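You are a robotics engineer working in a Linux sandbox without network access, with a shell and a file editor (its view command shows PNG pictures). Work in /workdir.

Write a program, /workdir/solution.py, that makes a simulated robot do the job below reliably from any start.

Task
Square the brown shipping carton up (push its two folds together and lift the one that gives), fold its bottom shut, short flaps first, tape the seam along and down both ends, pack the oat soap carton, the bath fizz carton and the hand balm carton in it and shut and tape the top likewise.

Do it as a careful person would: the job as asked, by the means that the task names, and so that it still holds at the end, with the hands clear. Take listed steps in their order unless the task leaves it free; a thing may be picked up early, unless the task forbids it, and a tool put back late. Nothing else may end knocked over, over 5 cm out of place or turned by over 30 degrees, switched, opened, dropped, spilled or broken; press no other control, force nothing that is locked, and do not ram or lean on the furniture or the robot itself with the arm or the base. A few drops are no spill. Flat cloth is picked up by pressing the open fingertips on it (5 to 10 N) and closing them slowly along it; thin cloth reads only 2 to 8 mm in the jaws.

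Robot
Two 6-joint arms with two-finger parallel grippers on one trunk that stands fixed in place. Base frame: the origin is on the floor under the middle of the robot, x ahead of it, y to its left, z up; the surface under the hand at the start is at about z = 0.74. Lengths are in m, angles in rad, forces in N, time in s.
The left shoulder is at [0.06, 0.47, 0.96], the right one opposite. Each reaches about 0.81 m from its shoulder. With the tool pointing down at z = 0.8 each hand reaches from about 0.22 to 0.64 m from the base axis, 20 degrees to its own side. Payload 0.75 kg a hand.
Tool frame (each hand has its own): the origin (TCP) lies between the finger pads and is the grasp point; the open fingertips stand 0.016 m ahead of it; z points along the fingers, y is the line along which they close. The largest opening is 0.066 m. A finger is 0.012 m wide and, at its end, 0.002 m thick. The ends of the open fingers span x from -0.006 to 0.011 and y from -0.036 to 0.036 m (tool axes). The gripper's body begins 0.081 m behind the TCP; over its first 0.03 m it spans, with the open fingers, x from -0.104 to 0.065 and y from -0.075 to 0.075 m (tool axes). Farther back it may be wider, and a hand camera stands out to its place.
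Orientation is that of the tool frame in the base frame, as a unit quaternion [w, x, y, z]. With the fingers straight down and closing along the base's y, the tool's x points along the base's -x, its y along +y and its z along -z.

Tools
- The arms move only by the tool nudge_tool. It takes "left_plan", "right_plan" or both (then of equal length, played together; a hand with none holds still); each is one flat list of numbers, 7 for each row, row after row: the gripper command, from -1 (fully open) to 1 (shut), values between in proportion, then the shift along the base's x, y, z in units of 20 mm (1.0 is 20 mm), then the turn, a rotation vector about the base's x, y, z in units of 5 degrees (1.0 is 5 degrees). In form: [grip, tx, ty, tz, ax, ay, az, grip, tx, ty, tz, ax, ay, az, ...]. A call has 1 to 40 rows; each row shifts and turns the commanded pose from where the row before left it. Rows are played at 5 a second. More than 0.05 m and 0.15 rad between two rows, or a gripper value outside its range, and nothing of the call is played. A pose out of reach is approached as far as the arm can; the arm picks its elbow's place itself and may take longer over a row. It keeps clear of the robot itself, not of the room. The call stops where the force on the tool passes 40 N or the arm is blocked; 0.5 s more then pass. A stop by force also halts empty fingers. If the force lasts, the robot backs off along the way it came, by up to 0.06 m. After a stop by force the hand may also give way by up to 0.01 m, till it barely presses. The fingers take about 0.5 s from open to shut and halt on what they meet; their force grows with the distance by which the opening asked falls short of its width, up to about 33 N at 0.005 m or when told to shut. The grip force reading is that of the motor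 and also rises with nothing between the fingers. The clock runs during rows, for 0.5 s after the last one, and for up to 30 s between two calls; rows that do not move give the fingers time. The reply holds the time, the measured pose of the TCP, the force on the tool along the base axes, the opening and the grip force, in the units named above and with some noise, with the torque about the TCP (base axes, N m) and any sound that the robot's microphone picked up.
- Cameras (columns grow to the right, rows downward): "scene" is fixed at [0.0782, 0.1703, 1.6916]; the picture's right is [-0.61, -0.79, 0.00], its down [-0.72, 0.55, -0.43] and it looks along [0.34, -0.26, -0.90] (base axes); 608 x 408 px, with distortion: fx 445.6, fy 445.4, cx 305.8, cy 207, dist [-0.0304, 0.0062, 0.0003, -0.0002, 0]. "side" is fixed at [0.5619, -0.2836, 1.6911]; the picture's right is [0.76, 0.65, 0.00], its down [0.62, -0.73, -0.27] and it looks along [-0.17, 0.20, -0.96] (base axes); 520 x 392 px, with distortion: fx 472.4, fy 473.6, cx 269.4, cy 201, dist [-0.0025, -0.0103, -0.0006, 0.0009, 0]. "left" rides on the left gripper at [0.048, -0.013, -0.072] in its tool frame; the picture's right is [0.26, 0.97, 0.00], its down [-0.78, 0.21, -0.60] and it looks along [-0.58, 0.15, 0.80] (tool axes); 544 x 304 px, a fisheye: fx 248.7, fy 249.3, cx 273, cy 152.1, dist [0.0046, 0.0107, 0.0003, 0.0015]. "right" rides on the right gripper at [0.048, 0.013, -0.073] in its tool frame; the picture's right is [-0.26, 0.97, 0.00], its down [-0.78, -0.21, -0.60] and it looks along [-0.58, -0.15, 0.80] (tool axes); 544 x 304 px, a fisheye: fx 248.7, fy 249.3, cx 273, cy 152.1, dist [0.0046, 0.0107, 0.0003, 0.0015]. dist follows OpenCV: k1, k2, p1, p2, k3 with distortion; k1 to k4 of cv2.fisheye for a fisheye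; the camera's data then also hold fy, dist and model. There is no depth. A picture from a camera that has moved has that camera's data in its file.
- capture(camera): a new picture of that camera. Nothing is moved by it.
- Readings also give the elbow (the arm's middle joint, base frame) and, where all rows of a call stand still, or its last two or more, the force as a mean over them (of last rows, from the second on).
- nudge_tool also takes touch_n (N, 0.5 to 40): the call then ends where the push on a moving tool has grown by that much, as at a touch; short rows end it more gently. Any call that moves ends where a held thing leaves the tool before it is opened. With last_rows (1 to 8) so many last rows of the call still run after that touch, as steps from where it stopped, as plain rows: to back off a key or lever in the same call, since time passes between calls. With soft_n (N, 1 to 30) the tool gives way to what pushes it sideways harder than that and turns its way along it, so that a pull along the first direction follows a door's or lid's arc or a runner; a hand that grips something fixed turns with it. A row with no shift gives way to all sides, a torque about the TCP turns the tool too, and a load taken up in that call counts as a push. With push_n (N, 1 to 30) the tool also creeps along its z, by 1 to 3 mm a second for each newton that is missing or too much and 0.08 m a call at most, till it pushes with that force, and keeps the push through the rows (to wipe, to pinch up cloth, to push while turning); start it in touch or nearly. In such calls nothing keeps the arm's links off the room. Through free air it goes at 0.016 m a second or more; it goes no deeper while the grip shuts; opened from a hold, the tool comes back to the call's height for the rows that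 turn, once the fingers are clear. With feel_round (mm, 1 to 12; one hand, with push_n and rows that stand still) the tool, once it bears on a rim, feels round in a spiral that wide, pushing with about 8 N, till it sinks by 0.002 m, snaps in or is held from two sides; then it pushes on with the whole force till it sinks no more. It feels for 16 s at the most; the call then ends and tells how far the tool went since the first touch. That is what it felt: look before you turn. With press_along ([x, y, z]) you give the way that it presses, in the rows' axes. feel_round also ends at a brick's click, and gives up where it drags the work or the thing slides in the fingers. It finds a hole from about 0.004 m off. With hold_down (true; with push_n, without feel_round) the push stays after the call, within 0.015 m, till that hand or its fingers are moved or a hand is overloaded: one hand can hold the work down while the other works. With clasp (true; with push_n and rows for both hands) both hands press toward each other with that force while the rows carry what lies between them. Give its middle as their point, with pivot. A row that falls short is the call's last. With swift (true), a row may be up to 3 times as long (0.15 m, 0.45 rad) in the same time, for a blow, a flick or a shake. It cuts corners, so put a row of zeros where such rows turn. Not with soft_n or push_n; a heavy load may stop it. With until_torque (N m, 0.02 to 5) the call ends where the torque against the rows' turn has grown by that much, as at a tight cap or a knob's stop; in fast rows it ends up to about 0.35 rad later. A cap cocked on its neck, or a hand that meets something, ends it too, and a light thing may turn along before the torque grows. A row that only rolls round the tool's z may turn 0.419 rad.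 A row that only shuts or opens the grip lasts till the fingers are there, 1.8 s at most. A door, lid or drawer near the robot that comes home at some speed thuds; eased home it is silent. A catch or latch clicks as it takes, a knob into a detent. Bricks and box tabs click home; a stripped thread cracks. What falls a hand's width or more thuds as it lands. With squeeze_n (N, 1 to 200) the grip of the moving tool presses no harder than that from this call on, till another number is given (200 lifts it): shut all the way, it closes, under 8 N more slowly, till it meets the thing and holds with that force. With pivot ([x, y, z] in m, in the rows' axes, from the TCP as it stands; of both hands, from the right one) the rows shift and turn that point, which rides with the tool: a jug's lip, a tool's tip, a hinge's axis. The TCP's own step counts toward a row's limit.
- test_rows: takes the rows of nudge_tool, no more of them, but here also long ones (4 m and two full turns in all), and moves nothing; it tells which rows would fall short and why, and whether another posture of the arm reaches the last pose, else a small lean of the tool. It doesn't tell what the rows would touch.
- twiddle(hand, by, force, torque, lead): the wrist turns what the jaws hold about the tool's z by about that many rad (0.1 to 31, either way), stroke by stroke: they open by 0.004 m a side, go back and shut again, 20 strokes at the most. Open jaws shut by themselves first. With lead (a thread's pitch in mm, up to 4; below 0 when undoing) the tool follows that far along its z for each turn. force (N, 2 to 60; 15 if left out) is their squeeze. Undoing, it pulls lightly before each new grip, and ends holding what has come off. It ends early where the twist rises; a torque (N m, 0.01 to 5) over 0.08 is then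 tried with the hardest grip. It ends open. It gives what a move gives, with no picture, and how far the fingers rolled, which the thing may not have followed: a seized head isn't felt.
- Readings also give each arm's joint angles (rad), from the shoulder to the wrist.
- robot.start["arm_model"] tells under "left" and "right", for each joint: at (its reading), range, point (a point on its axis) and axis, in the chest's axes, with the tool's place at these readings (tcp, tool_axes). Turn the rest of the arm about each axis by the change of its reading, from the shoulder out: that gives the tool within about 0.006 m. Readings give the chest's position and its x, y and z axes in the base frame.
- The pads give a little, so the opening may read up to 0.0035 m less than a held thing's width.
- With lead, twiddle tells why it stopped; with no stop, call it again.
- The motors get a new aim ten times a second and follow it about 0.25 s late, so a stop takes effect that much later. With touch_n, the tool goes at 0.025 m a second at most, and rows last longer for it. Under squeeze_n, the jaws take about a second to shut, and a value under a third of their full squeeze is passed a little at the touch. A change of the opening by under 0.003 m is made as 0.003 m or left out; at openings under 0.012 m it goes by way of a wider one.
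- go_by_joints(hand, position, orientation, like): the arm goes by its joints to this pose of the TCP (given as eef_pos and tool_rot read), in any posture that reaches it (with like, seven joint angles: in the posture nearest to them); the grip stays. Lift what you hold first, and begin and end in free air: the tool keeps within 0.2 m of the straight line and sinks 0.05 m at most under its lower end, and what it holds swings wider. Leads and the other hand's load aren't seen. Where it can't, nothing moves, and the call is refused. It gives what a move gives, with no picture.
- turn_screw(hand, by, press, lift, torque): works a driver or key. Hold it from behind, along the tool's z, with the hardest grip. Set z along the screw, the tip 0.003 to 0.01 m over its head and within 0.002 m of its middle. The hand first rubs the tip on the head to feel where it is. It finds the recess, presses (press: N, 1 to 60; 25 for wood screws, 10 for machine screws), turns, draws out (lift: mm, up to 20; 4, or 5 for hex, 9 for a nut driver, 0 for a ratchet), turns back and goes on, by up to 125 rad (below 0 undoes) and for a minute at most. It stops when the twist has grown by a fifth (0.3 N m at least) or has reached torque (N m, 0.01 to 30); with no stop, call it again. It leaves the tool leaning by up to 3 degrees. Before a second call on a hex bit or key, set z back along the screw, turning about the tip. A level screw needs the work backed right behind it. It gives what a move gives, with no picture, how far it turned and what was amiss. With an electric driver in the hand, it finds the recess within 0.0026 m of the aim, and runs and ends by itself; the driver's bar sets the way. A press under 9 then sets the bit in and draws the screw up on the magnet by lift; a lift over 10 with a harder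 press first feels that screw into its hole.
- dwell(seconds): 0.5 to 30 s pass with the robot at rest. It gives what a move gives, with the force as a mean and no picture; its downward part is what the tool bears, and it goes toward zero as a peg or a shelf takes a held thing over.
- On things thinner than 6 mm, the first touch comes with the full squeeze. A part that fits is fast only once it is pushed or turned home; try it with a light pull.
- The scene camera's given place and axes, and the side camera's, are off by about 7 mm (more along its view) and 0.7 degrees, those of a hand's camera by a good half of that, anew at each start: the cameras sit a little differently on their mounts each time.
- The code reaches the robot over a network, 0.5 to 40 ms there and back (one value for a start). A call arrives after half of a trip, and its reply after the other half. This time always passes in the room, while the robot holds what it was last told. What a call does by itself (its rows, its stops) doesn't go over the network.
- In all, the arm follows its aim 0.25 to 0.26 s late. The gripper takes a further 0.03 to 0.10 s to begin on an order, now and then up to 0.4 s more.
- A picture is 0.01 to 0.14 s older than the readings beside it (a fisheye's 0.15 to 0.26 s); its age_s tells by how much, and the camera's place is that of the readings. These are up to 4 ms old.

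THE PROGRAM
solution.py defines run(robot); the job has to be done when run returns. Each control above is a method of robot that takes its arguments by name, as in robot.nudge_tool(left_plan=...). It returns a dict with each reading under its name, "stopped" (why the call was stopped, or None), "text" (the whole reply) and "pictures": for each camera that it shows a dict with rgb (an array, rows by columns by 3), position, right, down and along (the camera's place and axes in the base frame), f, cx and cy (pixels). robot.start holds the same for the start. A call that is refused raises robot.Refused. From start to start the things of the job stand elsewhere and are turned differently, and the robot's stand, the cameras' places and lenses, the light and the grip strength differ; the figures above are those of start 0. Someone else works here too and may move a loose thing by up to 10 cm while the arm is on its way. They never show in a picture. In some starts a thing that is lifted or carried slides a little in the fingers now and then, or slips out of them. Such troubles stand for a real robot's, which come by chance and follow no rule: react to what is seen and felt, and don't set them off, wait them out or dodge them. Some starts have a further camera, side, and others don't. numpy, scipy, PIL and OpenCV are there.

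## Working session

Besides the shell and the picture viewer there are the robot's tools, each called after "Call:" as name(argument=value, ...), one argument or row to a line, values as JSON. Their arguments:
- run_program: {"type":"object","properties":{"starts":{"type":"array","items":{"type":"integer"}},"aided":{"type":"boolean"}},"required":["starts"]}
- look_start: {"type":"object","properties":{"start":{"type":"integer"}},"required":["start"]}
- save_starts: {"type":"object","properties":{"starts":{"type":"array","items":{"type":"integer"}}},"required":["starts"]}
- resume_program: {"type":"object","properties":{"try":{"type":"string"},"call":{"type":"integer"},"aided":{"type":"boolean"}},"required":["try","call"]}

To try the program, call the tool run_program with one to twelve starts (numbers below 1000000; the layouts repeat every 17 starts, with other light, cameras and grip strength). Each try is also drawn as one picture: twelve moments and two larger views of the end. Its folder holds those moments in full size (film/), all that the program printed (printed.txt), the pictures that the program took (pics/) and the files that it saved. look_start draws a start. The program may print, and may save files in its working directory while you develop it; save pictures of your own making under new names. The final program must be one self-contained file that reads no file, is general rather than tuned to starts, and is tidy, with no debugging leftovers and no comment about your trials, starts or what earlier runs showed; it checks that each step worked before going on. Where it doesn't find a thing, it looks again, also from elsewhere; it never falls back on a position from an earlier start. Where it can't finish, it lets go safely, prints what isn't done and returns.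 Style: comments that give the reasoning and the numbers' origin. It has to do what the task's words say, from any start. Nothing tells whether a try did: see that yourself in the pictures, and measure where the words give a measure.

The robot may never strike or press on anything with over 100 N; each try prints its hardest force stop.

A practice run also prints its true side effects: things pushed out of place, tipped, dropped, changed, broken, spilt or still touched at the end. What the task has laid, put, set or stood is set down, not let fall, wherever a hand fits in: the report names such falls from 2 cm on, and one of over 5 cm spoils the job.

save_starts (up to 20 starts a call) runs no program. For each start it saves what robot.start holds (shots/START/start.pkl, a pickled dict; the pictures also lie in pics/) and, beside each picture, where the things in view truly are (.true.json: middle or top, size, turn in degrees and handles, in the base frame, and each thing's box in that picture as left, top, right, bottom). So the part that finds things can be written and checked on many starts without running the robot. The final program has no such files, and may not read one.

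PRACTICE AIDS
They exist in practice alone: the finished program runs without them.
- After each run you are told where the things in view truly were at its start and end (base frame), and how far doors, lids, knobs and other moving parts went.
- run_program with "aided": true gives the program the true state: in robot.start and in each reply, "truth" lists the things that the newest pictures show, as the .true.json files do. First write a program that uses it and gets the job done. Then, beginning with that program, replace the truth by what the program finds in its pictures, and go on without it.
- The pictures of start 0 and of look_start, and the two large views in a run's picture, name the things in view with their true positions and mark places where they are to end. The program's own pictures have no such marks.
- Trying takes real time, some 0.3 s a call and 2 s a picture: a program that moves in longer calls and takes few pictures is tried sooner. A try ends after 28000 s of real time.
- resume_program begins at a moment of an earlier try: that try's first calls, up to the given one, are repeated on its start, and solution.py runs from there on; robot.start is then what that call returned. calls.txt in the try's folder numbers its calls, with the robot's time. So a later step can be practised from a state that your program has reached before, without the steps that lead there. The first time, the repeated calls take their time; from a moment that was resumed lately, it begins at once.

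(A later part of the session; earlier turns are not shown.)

```bash
cd /workdir; ls; ls src dev; wc -l src/* dev/*.py
```

```text
build.py
dev
fm
lg
mont.py
pics
runs
shots
solution.py
src
st
start0
t0.py
t1.py
v
dev:
__pycache__
bot.py
cal.py
cal8.npy
calT8.npy
chk.py
col.py
drv.py
dry.py
edge.py
fitm.py
fitm2.py
gun.py
hooks.py
kin.py
lay.py
lay2.py
layouts.pk
ld.py
opt1.py
prog.py
sfm.py
sim.py
sv.py
tcal.py
tg.py
vis.py

src:
10_geometry.py
20_arm.py
30_camera.py
40_vision.py
50_things.py
55_cell.py
   135 src/10_geometry.py
   351 src/20_arm.py
   170 src/30_camera.py
   179 src/40_vision.py
   159 src/50_things.py
    38 src/55_cell.py
   120 dev/bot.py
    68 dev/cal.py
    13 dev/chk.py
    31 dev/col.py
    82 dev/drv.py
    38 dev/dry.py
    76 dev/edge.py
    27 dev/fitm.py
    49 dev/fitm2.py
    16 dev/gun.py
    43 dev/hooks.py
    86 dev/kin.py
    17 dev/lay.py
     6 dev/lay2.py
    30 dev/ld.py
    14 dev/opt1.py
  1042 dev/prog.py
    98 dev/sfm.py
    25 dev/sim.py
    35 dev/sv.py
    28 dev/tcal.py
    20 dev/tg.py
    17 dev/vis.py
  3013 total
```

```bash
cd /workdir; cat src/10_geometry.py src/20_arm.py
```

```text
import itertools
from dataclasses import dataclass, field, replace

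import cv2
import numpy as np
from scipy.ndimage import gaussian_filter, maximum_filter
from scipy.spatial import cKDTree
from scipy.spatial.transform import Rotation

# ======================================================================================
# Geometry. Lengths are in metres, angles in radians, forces in newtons.
# ======================================================================================

DEG = np.pi / 180
X, Y, Z = np.eye(3)
TABLE = 0.74  # the calibration is shifted so that the table top lies exactly here


class Trouble(Exception):
    """A step did not work; the text says what was seen or felt."""


def vec(*numbers):
    return np.array(numbers, float)


def length(v):
    return np.linalg.norm(v, axis=-1)


def unit(v):
    return v / length(v)[..., None]


def wrapped(angle, period=2 * np.pi):
    return (angle + period / 2) % period - period / 2


def turned(rotation_vector):
    return Rotation.from_rotvec(rotation_vector).as_matrix()


def turn_of(R):
    return Rotation.from_matrix(R).as_rotvec()


def Rx(angle):
    return turned(np.multiply.outer(angle, X))


def Ry(angle):
    return turned(np.multiply.outer(angle, Y))


def Rz(angle):
    return turned(np.multiply.outer(angle, Z))


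def axes_from(z, x):
    """Axes with the given z, and x as near to the given one as can be."""
    z = unit(z)
    x = unit(x - z * (x @ z))
    return np.column_stack([x, np.cross(z, x), z])


DOWN = axes_from(-Z, -X)


def slanted(heading, slant, spin=0.0):
    """Tool axes for fingers that slant from straight down toward `heading` (degrees).

    Without spin the fingers close along a level line; at 90 degrees, in the upright plane.
    """
    return Rz(heading * DEG) @ Ry(-slant * DEG) @ DOWN @ Rz(spin * DEG)


@dataclass(frozen=True)
class Frame:
    """A place and three axes. Called with local coordinates, it gives the point."""

    p: np.ndarray
    R: np.ndarray

    def __call__(self, *local):
        return self.p + self.R @ local

    def __matmul__(self, other):
        return Frame(self(*other.p), self.R @ other.R)

    def inverse(self):
        return Frame(-self.R.T @ self.p, self.R.T)

    def local(self, points):
        return (points - self.p) @ self.R

    def world(self, points):
        return points @ self.R.T + self.p

    @property
    def yaw(self):
        return np.arctan2(self.R[1, 0], self.R[0, 0])


def on_table(x, y, yaw, height=0.0):
    return Frame(vec(x, y, TABLE + height), Rz(yaw))


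BASE = Frame(np.zeros(3), np.eye(3))


class Block:
    """A cuboid between two corners that are given in a frame."""

    def __init__(self, low, high, frame=BASE):
        self.half = np.subtract(high, low) / 2
        self.frame = Frame(frame(*(low + self.half)), frame.R)

    def distance(self, points):
        """From each point to the surface; below zero inside."""
        d = np.abs(self.frame.local(points)) - self.half
        return length(np.maximum(d, 0)) + np.minimum(d.max(-1), 0)

    def skin(self, spacing=0.016):
        """Points all over the surface."""
        ticks = [np.linspace(-1, 1, int(2 * h / spacing) + 2) for h in self.half]
        grid = np.array(list(itertools.product(*ticks)))
        return self.frame.world(grid[np.abs(grid).max(1) == 1] * self.half)


def clearance(points, blocks):
    """The least distance of the points from the blocks; exact only under 0.05 m."""
    low, high = points.min(0), points.max(0)
    middle, radius = (low + high) / 2, length(high - low) / 2
    near = [b for b in blocks if b.distance(middle) < radius + 0.05]
    return min([0.05] + [b.distance(points).min() for b in near])
# ======================================================================================
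# The arms
# ======================================================================================

# Link lengths and joint ranges are those of robot.start["arm_model"]. The reading's third
# joint is fixed at zero and left out. All poses in this program are of the fingertips.
UPPER_ARM = vec(0.0595, 0, 0.3)
FOREARM, WRIST_TO_TIP, TCP_TO_TIP = 0.3, 0.216, 0.016
CRANK = np.arctan2(UPPER_ARM[0], UPPER_ARM[2])
LOWEST = vec(-3.054, -1.815, CRANK + 10 * DEG, -3.054, -1.833, -3.054)  # elbow never straight
HIGHEST = vec(3.054, 1.222, 3.107, 3.054, 2.199, 3.054)
WIDEST = 0.066

# The joints act as springs with dry friction. STIFFNESS (N m per rad) is the force reading
# over the joints' lag; DRAG is the lag that is left after a move in free air.
STIFFNESS = vec(68, 220, 260, 54, 86, 13)
DRAG = vec(0.2, 0.5, 0.4, 0.1, 0.2, 0.1) * DEG
SAG = 8.0  # the arms also droop as if this weight hung from the wrist

# The right gripper, measured in pictures, in mm from the fingertips along the tool's axes.
# The left one is its mirror image.
GRIPPER = np.vstack([Block(vec(*low) / 1000, vec(*high) / 1000).skin() for low, high in (
    ((-35, -75, -118), (30, 75, -97)),     # finger rail
    ((30, 0, -114), (65, 28, -78)),        # hand camera
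    ((-42, -25, -151), (20, 25, -116)),    # motor
    ((-122, -28, -154), (-40, 28, -114)),  # bracket with a second, larger camera
    ((-30, -36, -231), (30, 36, -151)))])  # wrist
# One finger: a chisel of 12 x 2 mm that swells to 56 x 26 mm over its first 54 mm.
FINGER = np.array([(side * (0.006 + 0.022 * swell), back * (0.002 + 0.024 * swell), -depth)
                   for depth in np.arange(0, 0.098, 0.009)
                   for swell in [min(1, depth / 0.054)]
                   for side in (-1, 0, 1) for back in (0, 1)])
SLEEVE = 0.028 * Rz(np.arange(8) * np.pi / 4) @ X  # a ring round the forearm

# Where the hand cameras nominally sit, in the same axes (from the cameras' own data).
MOUNT = {"left": Frame(vec(0.048, -0.013, -0.089), turned([-0.544, -0.419, 1.264])),
         "right": Frame(vec(0.048, 0.013, -0.089), turned([-0.448, -0.583, 1.760]))}


@dataclass(frozen=True)
class Aim:
    """What a hand is to do: fingertip place, tool axes, opening, and a force to exert."""

    tip: np.ndarray
    R: np.ndarray
    gap: float = 0.0
    push: np.ndarray = field(default_factory=lambda: np.zeros(3))

    def but(self, **changes):
        return replace(self, **changes)

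    def shifted(self, step):
        return replace(self, tip=self.tip + step)

    def toward(self, other, part):
        return Aim(self.tip + part * (other.tip - self.tip),
                   turned(part * turn_of(other.R @ self.R.T)) @ self.R,
                   self.gap + part * (other.gap - self.gap),
                   self.push + part * (other.push - self.push))

    def within(self, frame):
        """This aim was given in `frame`; the same in the base frame."""
        return Aim(frame(*self.tip), frame.R @ self.R, self.gap, frame.R @ self.push)


class Arm:
    """One arm: its kinematics, its calibration, its last readings and its last order."""

    def __init__(self, name):
        self.name = name
        self.side = 1 if name == "right" else -1  # also the end of the carton that it works at
        self.shoulder = vec(0.06, -0.47 * self.side, 0.96)
        # Six joint offsets, the camera's shift and turn on its mount, the base's shift.
        self.errors = np.zeros(15)
        self.slack = np.zeros(6)    # -1 to 1: which way each joint's friction last resisted
        self.bias = np.zeros(6)     # correction of place and turn, found by `Rig.trim`
        self.contact = np.zeros(3)  # where an aim's force acts, in the tool's axes
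        self.load = None            # (middle in the tool's axes, weight) of a held thing
        self.held = None            # points on a held thing, in the tool's axes
        self.aim = self.wanted = self.ordered = None
        self.angles = self.residue = self.force = self.gap = None

    # ---- kinematics

    def links(self, q, nominal=False):
        """Fingertip frame, then a point on each joint's axis and that axis."""
        shoulder = self.shoulder if nominal else self.shoulder + self.errors[12:]
        upper = Rz(self.side * q[0]) @ Ry(q[1])
        fore = upper @ Ry(q[2])
        rolled = fore @ Rz(self.side * q[3])
        R = rolled @ Ry(q[4]) @ Rz(self.side * q[5])
        elbow = shoulder + upper @ UPPER_ARM
        wrist = elbow + FOREARM * fore[:, 2]
        points = np.array([shoulder, shoulder, elbow, elbow, wrist, wrist])
        axes = np.array([self.side * Z, upper[:, 1], upper[:, 1], self.side * fore[:, 2],
                         rolled[:, 1], self.side * R[:, 2]])
        return Frame(wrist + WRIST_TO_TIP * R[:, 2], R), points, axes

    def jacobian(self, q, point):
        _, points, axes = self.links(q)
        return np.vstack([np.cross(axes, point - points).T, axes.T])

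    def solve(self, tip, R, bend=1):
        """Joint angles for one pose or many. `bend` is the sign of the wrist's bend."""
        x, y, z = np.moveaxis(tip - WRIST_TO_TIP * R[..., 2] - self.shoulder - self.errors[12:], -1, 0)
        upper, out = length(UPPER_ARM), np.hypot(x, y)
        cosine = (out ** 2 + z ** 2 - upper ** 2 - FOREARM ** 2) / (2 * upper * FOREARM)
        elbow = np.arccos(np.clip(cosine, -1, 1))
        waist = np.arctan2(y, x)
        lift = np.arctan2(out, z) - np.arctan2(FOREARM * np.sin(elbow), upper + FOREARM * np.cos(elbow))
        M = Ry(-lift - elbow) @ Rz(-waist) @ R
        return np.stack([self.side * waist, lift - CRANK, elbow + CRANK,
                         self.side * np.arctan2(bend * M[..., 1, 2], bend * M[..., 0, 2]),
                         bend * np.arccos(np.clip(M[..., 2, 2], -1, 1)),
                         self.side * np.arctan2(bend * M[..., 2, 1], -bend * M[..., 2, 0])], -1)

    def room(self, q):
        """The least angle left to a joint's end, or to a straight wrist (which is singular)."""
        read = q - self.errors[:6]
        return min(np.min(read - LOWEST), np.min(HIGHEST - read), np.min(np.abs(read[..., 4])))

    def room_along(self, aims, bend):
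        """The same along a path; a joint that jumps has passed its end between two aims."""
        q = self.solve(np.array([a.tip for a in aims]), np.array([a.R for a in aims]), bend)
        return -1 if (np.abs(np.diff(q, axis=0)) > np.pi / 2).any() else self.room(q)

    def shape(self, q, gap, bare=0.0):
        """Points on forearm, gripper and what it holds, without the fingers' first `bare` m."""
        hand, (_, _, elbow, _, wrist, _), axes = self.links(q)
        finger = FINGER[FINGER[:, 2] <= -bare] + gap / 2 * Y
        own = [GRIPPER * (1, self.side, 1), finger, finger * (1, -1, 1)]
        if self.held is not None:
            own.append(self.held)
        ring = SLEEVE @ axes_from(axes[3], axes[2]).T
        forearm = np.linspace(elbow, wrist, 12)[:, None] + ring
        return np.vstack([hand.world(np.vstack(own)), forearm.reshape(-1, 3)])

    # ---- readings

    def take(self, reply):
        self.angles = np.delete(reply[self.name + "_joint angles"], 2)
        tcp = self.links(self.angles, nominal=True)[0](0, 0, -TCP_TO_TIP)
        self.residue = reply[self.name + "_eef_pos"] - tcp  # the place is read more finely
        self.force = np.array(reply[self.name + "_wrist_force"])
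        self.gap = reply[self.name + "_width"]

    @property
    def q(self):
        return self.angles + self.errors[:6]

    @property
    def frame(self):
        hand = self.links(self.q)[0]
        return Frame(hand.p + self.residue, hand.R)

    @property
    def tip(self):
        return self.frame.p

    @property
    def bend(self):
        return 1 if self.wanted[4] >= 0 else -1

    def accept_pose(self):
        """After a stop, the robot's order is the pose that the arm has reached."""
        self.aim = Aim(self.tip, self.frame.R, self.aim.gap if self.aim else min(self.gap, WIDEST))
        self.wanted, self.ordered = self.q, self.links(self.angles, nominal=True)[0]
        self.bias, self.slack = np.zeros(6), np.zeros(6)

    # ---- orders

    def order(self, aim, bend=None):
        """The joint angles and the pose to ask for, so that the true hand does `aim`."""
        tip, R = aim.tip + self.bias[:3], turned(self.bias[3:]) @ aim.R
        q = min((self.solve(tip, R, b) for b in ([bend] if bend else [1, -1])),
                key=lambda option: np.abs(option - self.wanted).sum())
        # A force comes from winding the joints' springs up by its torque.
        forces = [(self.contact, aim.push), (-WRIST_TO_TIP * Z, SAG * Z)]
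        if self.load:
            forces.append((self.load[0], self.load[1] * Z))
        q = q + sum(force @ self.jacobian(q, tip + R @ point)[:3] for point, force in forces) / STIFFNESS
        # Friction changes sides within the first quarter of a degree of a joint's move.
        self.slack = np.clip(self.slack + (q - self.wanted) / (0.25 * DEG), -1, 1)
        self.aim, self.wanted = aim, q
        angles = q - self.errors[:6] + self.slack * DRAG
        self.ordered = self.links(angles, nominal=True)[0]
        return angles, self.ordered


def tcp_of(frame):
    return frame(0, 0, -TCP_TO_TIP)


class Rig:
    """Both arms, and the blocks that they have to keep clear of."""

    def __init__(self, robot):
        self.robot = robot
        self.left, self.right = self.arms = Arm("left"), Arm("right")
        self.sounds = ""
        self.random = np.random.default_rng(0)
        # The robot's platform stands 0.1 m higher than the table, up to x = 0.183.
        self.things = {"table": [Block((0, -1, 0.5), (1.2, 1, TABLE))],
                       "platform": [Block((-0.25, -0.65, 0.5), (0.186, 0.65, 0.842))]}
        for arm in self.arms:
            arm.take(robot.start)
            arm.accept_pose()

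    def blocks(self, *without):
        return [b for name, blocks in self.things.items() if name not in without for b in blocks]

    def other(self, arm):
        return self.left if arm is self.right else self.right

    def call(self, control, **arguments):
        try:
            reply = getattr(self.robot, control)(**arguments)
        except self.robot.Refused as why:
            for arm in self.arms:
                arm.accept_pose()
            raise Trouble(f"the robot refused a move: {why}") from None
        if "left_eef_pos" in reply:
            for arm in self.arms:
                arm.take(reply)
        self.sounds += "".join(line for line in reply["text"].split("\n") if "heard" in line)
        return reply

    def move(self, ways, step=0.02, turn=5 * DEG, rest=1, stops=(), **options):
        """Lead one hand or both through aims, {arm: aim or list of aims}, in straight lines.

        A row takes 0.2 s, so `step` and `turn` set the speed. Returns why the robot stopped,
        if that is among the expected `stops`; any other stop is trouble.
        """
        ways = {arm: [arm.aim] + (way if isinstance(way, list) else [way]) for arm, way in ways.items()}
        rows = []
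        for legs in zip(*(zip(way, way[1:]) for way in ways.values())):
            count = 1 + int(max(max(length(b.tip - a.tip) / step, length(turn_of(b.R @ a.R.T)) / turn,
                                    length(b.push - a.push) / 3) for a, b in legs) - 1e-6)
            rows += [[a.toward(b, (k + 1) / count) for a, b in legs] for k in range(count)]
        rows += rows[-1:] * rest
        while rows:
            plans = {arm: [] for arm in ways}
            while rows and max(map(len, plans.values())) < 7 * 34:  # at most 40 rows a call
                self.add_row(plans, rows.pop(0))
            reply = self.call("nudge_tool", **{a.name + "_plan": p for a, p in plans.items()}, **options)
            for arm in ways:
                if reply["stopped"] or f"{arm.name} hand out of reach" in reply["text"]:
                    arm.accept_pose()
            if reply["stopped"]:
                if any(expected in reply["stopped"] for expected in stops):
                    return reply["stopped"]
                raise Trouble(reply["stopped"])
        return None

    @staticmethod
    def add_row(plans, aims):
        """One row for each hand, in nudge_tool's units; cut up if it is longer than allowed."""
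        steps = []
        for arm, aim in zip(plans, aims):
            before = arm.ordered
            after = arm.order(aim)[1]
            steps.append((tcp_of(after) - tcp_of(before), turn_of(after.R @ before.R.T)))
        count = 1 + int(max(max(length(shift) / 0.045, length(turn) / 0.14) for shift, turn in steps))
        for plan, aim, (shift, turn) in zip(plans.values(), aims, steps):
            grip = np.clip(1 - 2 * aim.gap / WIDEST, -1, 1)
            plan += [float(n) for n in (grip, *shift / count / 0.02, *turn / count / (5 * DEG))] * count

    def trim(self, *arms, tries=2, within=0.0015, only=None):
        """Correct the orders by what the hands still miss; along one direction if `only`."""
        for _ in range(tries):
            todo = []
            for arm in arms:
                miss = np.r_[arm.aim.tip - arm.tip, turn_of(arm.aim.R @ arm.frame.R.T)]
                if only is not None:
                    miss = np.r_[only * (miss[:3] @ only), 0, 0, 0]
                if length(miss[:3]) > within or length(miss[3:]) > 1 * DEG:
                    arm.bias = arm.bias + miss
                    todo.append(arm)
            if not todo:
                return
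            self.move({arm: arm.aim for arm in todo}, rest=2)

    def grip(self, arm, gap, **options):
        self.move({arm: arm.aim.but(gap=gap)}, rest=2, stops=("held thing",), **options)

    # ---- moves through free air

    def travel(self, arm, aim, bend=None):
        """Take a hand to an aim by its joints, round whatever is in the way."""
        if abs(aim.gap - arm.aim.gap) > 0.002 and arm.held is None:
            self.move({arm: arm.aim.but(gap=aim.gap)}, rest=0)
        bends = [bend] if bend else sorted((1, -1), key=lambda b: b != arm.bend)
        goals = [q for q in (arm.solve(aim.tip, aim.R, b) for b in bends) if arm.room(q) > 0]
        if not goals:
            raise Trouble(f"the {arm.name} hand cannot reach {aim.tip.round(2)}")
        route = self.route(arm, goals[0], aim.gap)
        arm.bias = np.zeros(6)
        for start, end in zip(route, route[1:]):
            # Short legs keep go_by_joints on the line in joint space that was checked.
            legs = 1 + int(np.max(np.abs(end - start) / vec(45, 45, 45, 100, 70, 200) / DEG))
            for q in np.linspace(start, end, legs + 1)[1:]:
                hand = arm.links(q)[0]
                angles, ordered = arm.order(Aim(hand.p, hand.R, aim.gap), 1 if q[4] >= 0 else -1)
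                reply = self.call("go_by_joints", hand=arm.name, position=tcp_of(ordered).tolist(),
                                  orientation=np.roll(Rotation.from_matrix(ordered.R).as_quat(), 1).tolist(),
                                  like=np.insert(angles, 2, 0).tolist())
                if reply["stopped"]:
                    arm.accept_pose()
                    raise Trouble(reply["stopped"])

    def route(self, arm, goal, gap):
        """Joint angles from here to `goal`: straight if that is free, else over random stations."""
        blocks, other = self.blocks(), self.other(arm)
        neighbour = cKDTree(other.shape(other.q, other.gap))

        def free(q):
            points = arm.shape(q, gap)
            return min(clearance(points, blocks), neighbour.query(points, distance_upper_bound=0.05)[0].min())

        start = arm.solve(arm.aim.tip, arm.aim.R, arm.bend)
        ends = [(q, free(q) - 0.003) for q in (start, goal)]

        def passable(a, b):
            # 25 mm of room, but less near an end that has less itself.
            line = np.linspace(a, b, 3 + int(np.abs(b - a) @ vec(0.5, 0.5, 0.4, 0.2, 0.2, 0.12) / 0.025))
            return all(free(q) >= min([0.025] + [room + 0.03 * np.abs(q - end).max() for end, room in ends])
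                       for q in self.random.permutation(line))

        def station(near, scatter):
            hand = arm.links(near)[0]
            q = arm.solve(hand.p + self.random.uniform(0.03, 0.2) * Z, hand.R, 1 if near[4] >= 0 else -1)
            return q + scatter * self.random.normal(size=6) * vec(0.3, 0.2, 0.2, 0.4, 0.3, 0.4)

        if passable(start, goal):
            return [start, goal]
        trees = [[start]], [[goal]]
        for attempt in range(600):
            grown, facing = trees[attempt % 2], trees[1 - attempt % 2]
            branch = grown[self.random.integers(len(grown))]
            q = station(branch[-1], min(1.5, attempt / 40))
            if len(branch) < 4 and arm.room(q) > 3 * DEG and passable(branch[-1], q):
                grown.append(branch + [q])
                for match in sorted(facing, key=len)[:8]:
                    if passable(q, match[-1]):
                        return (branch + [q] + match[::-1])[::1 if attempt % 2 == 0 else -1]
        raise Trouble(f"no free way for the {arm.name} hand")

    def park(self, *arms):
        """High up and out at the side, where a hand is in nobody's way."""
        for arm in arms:
            self.travel(arm, Aim(vec(0.3, -0.45 * arm.side, 1.03), DOWN, arm.aim.gap), bend=1)
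```

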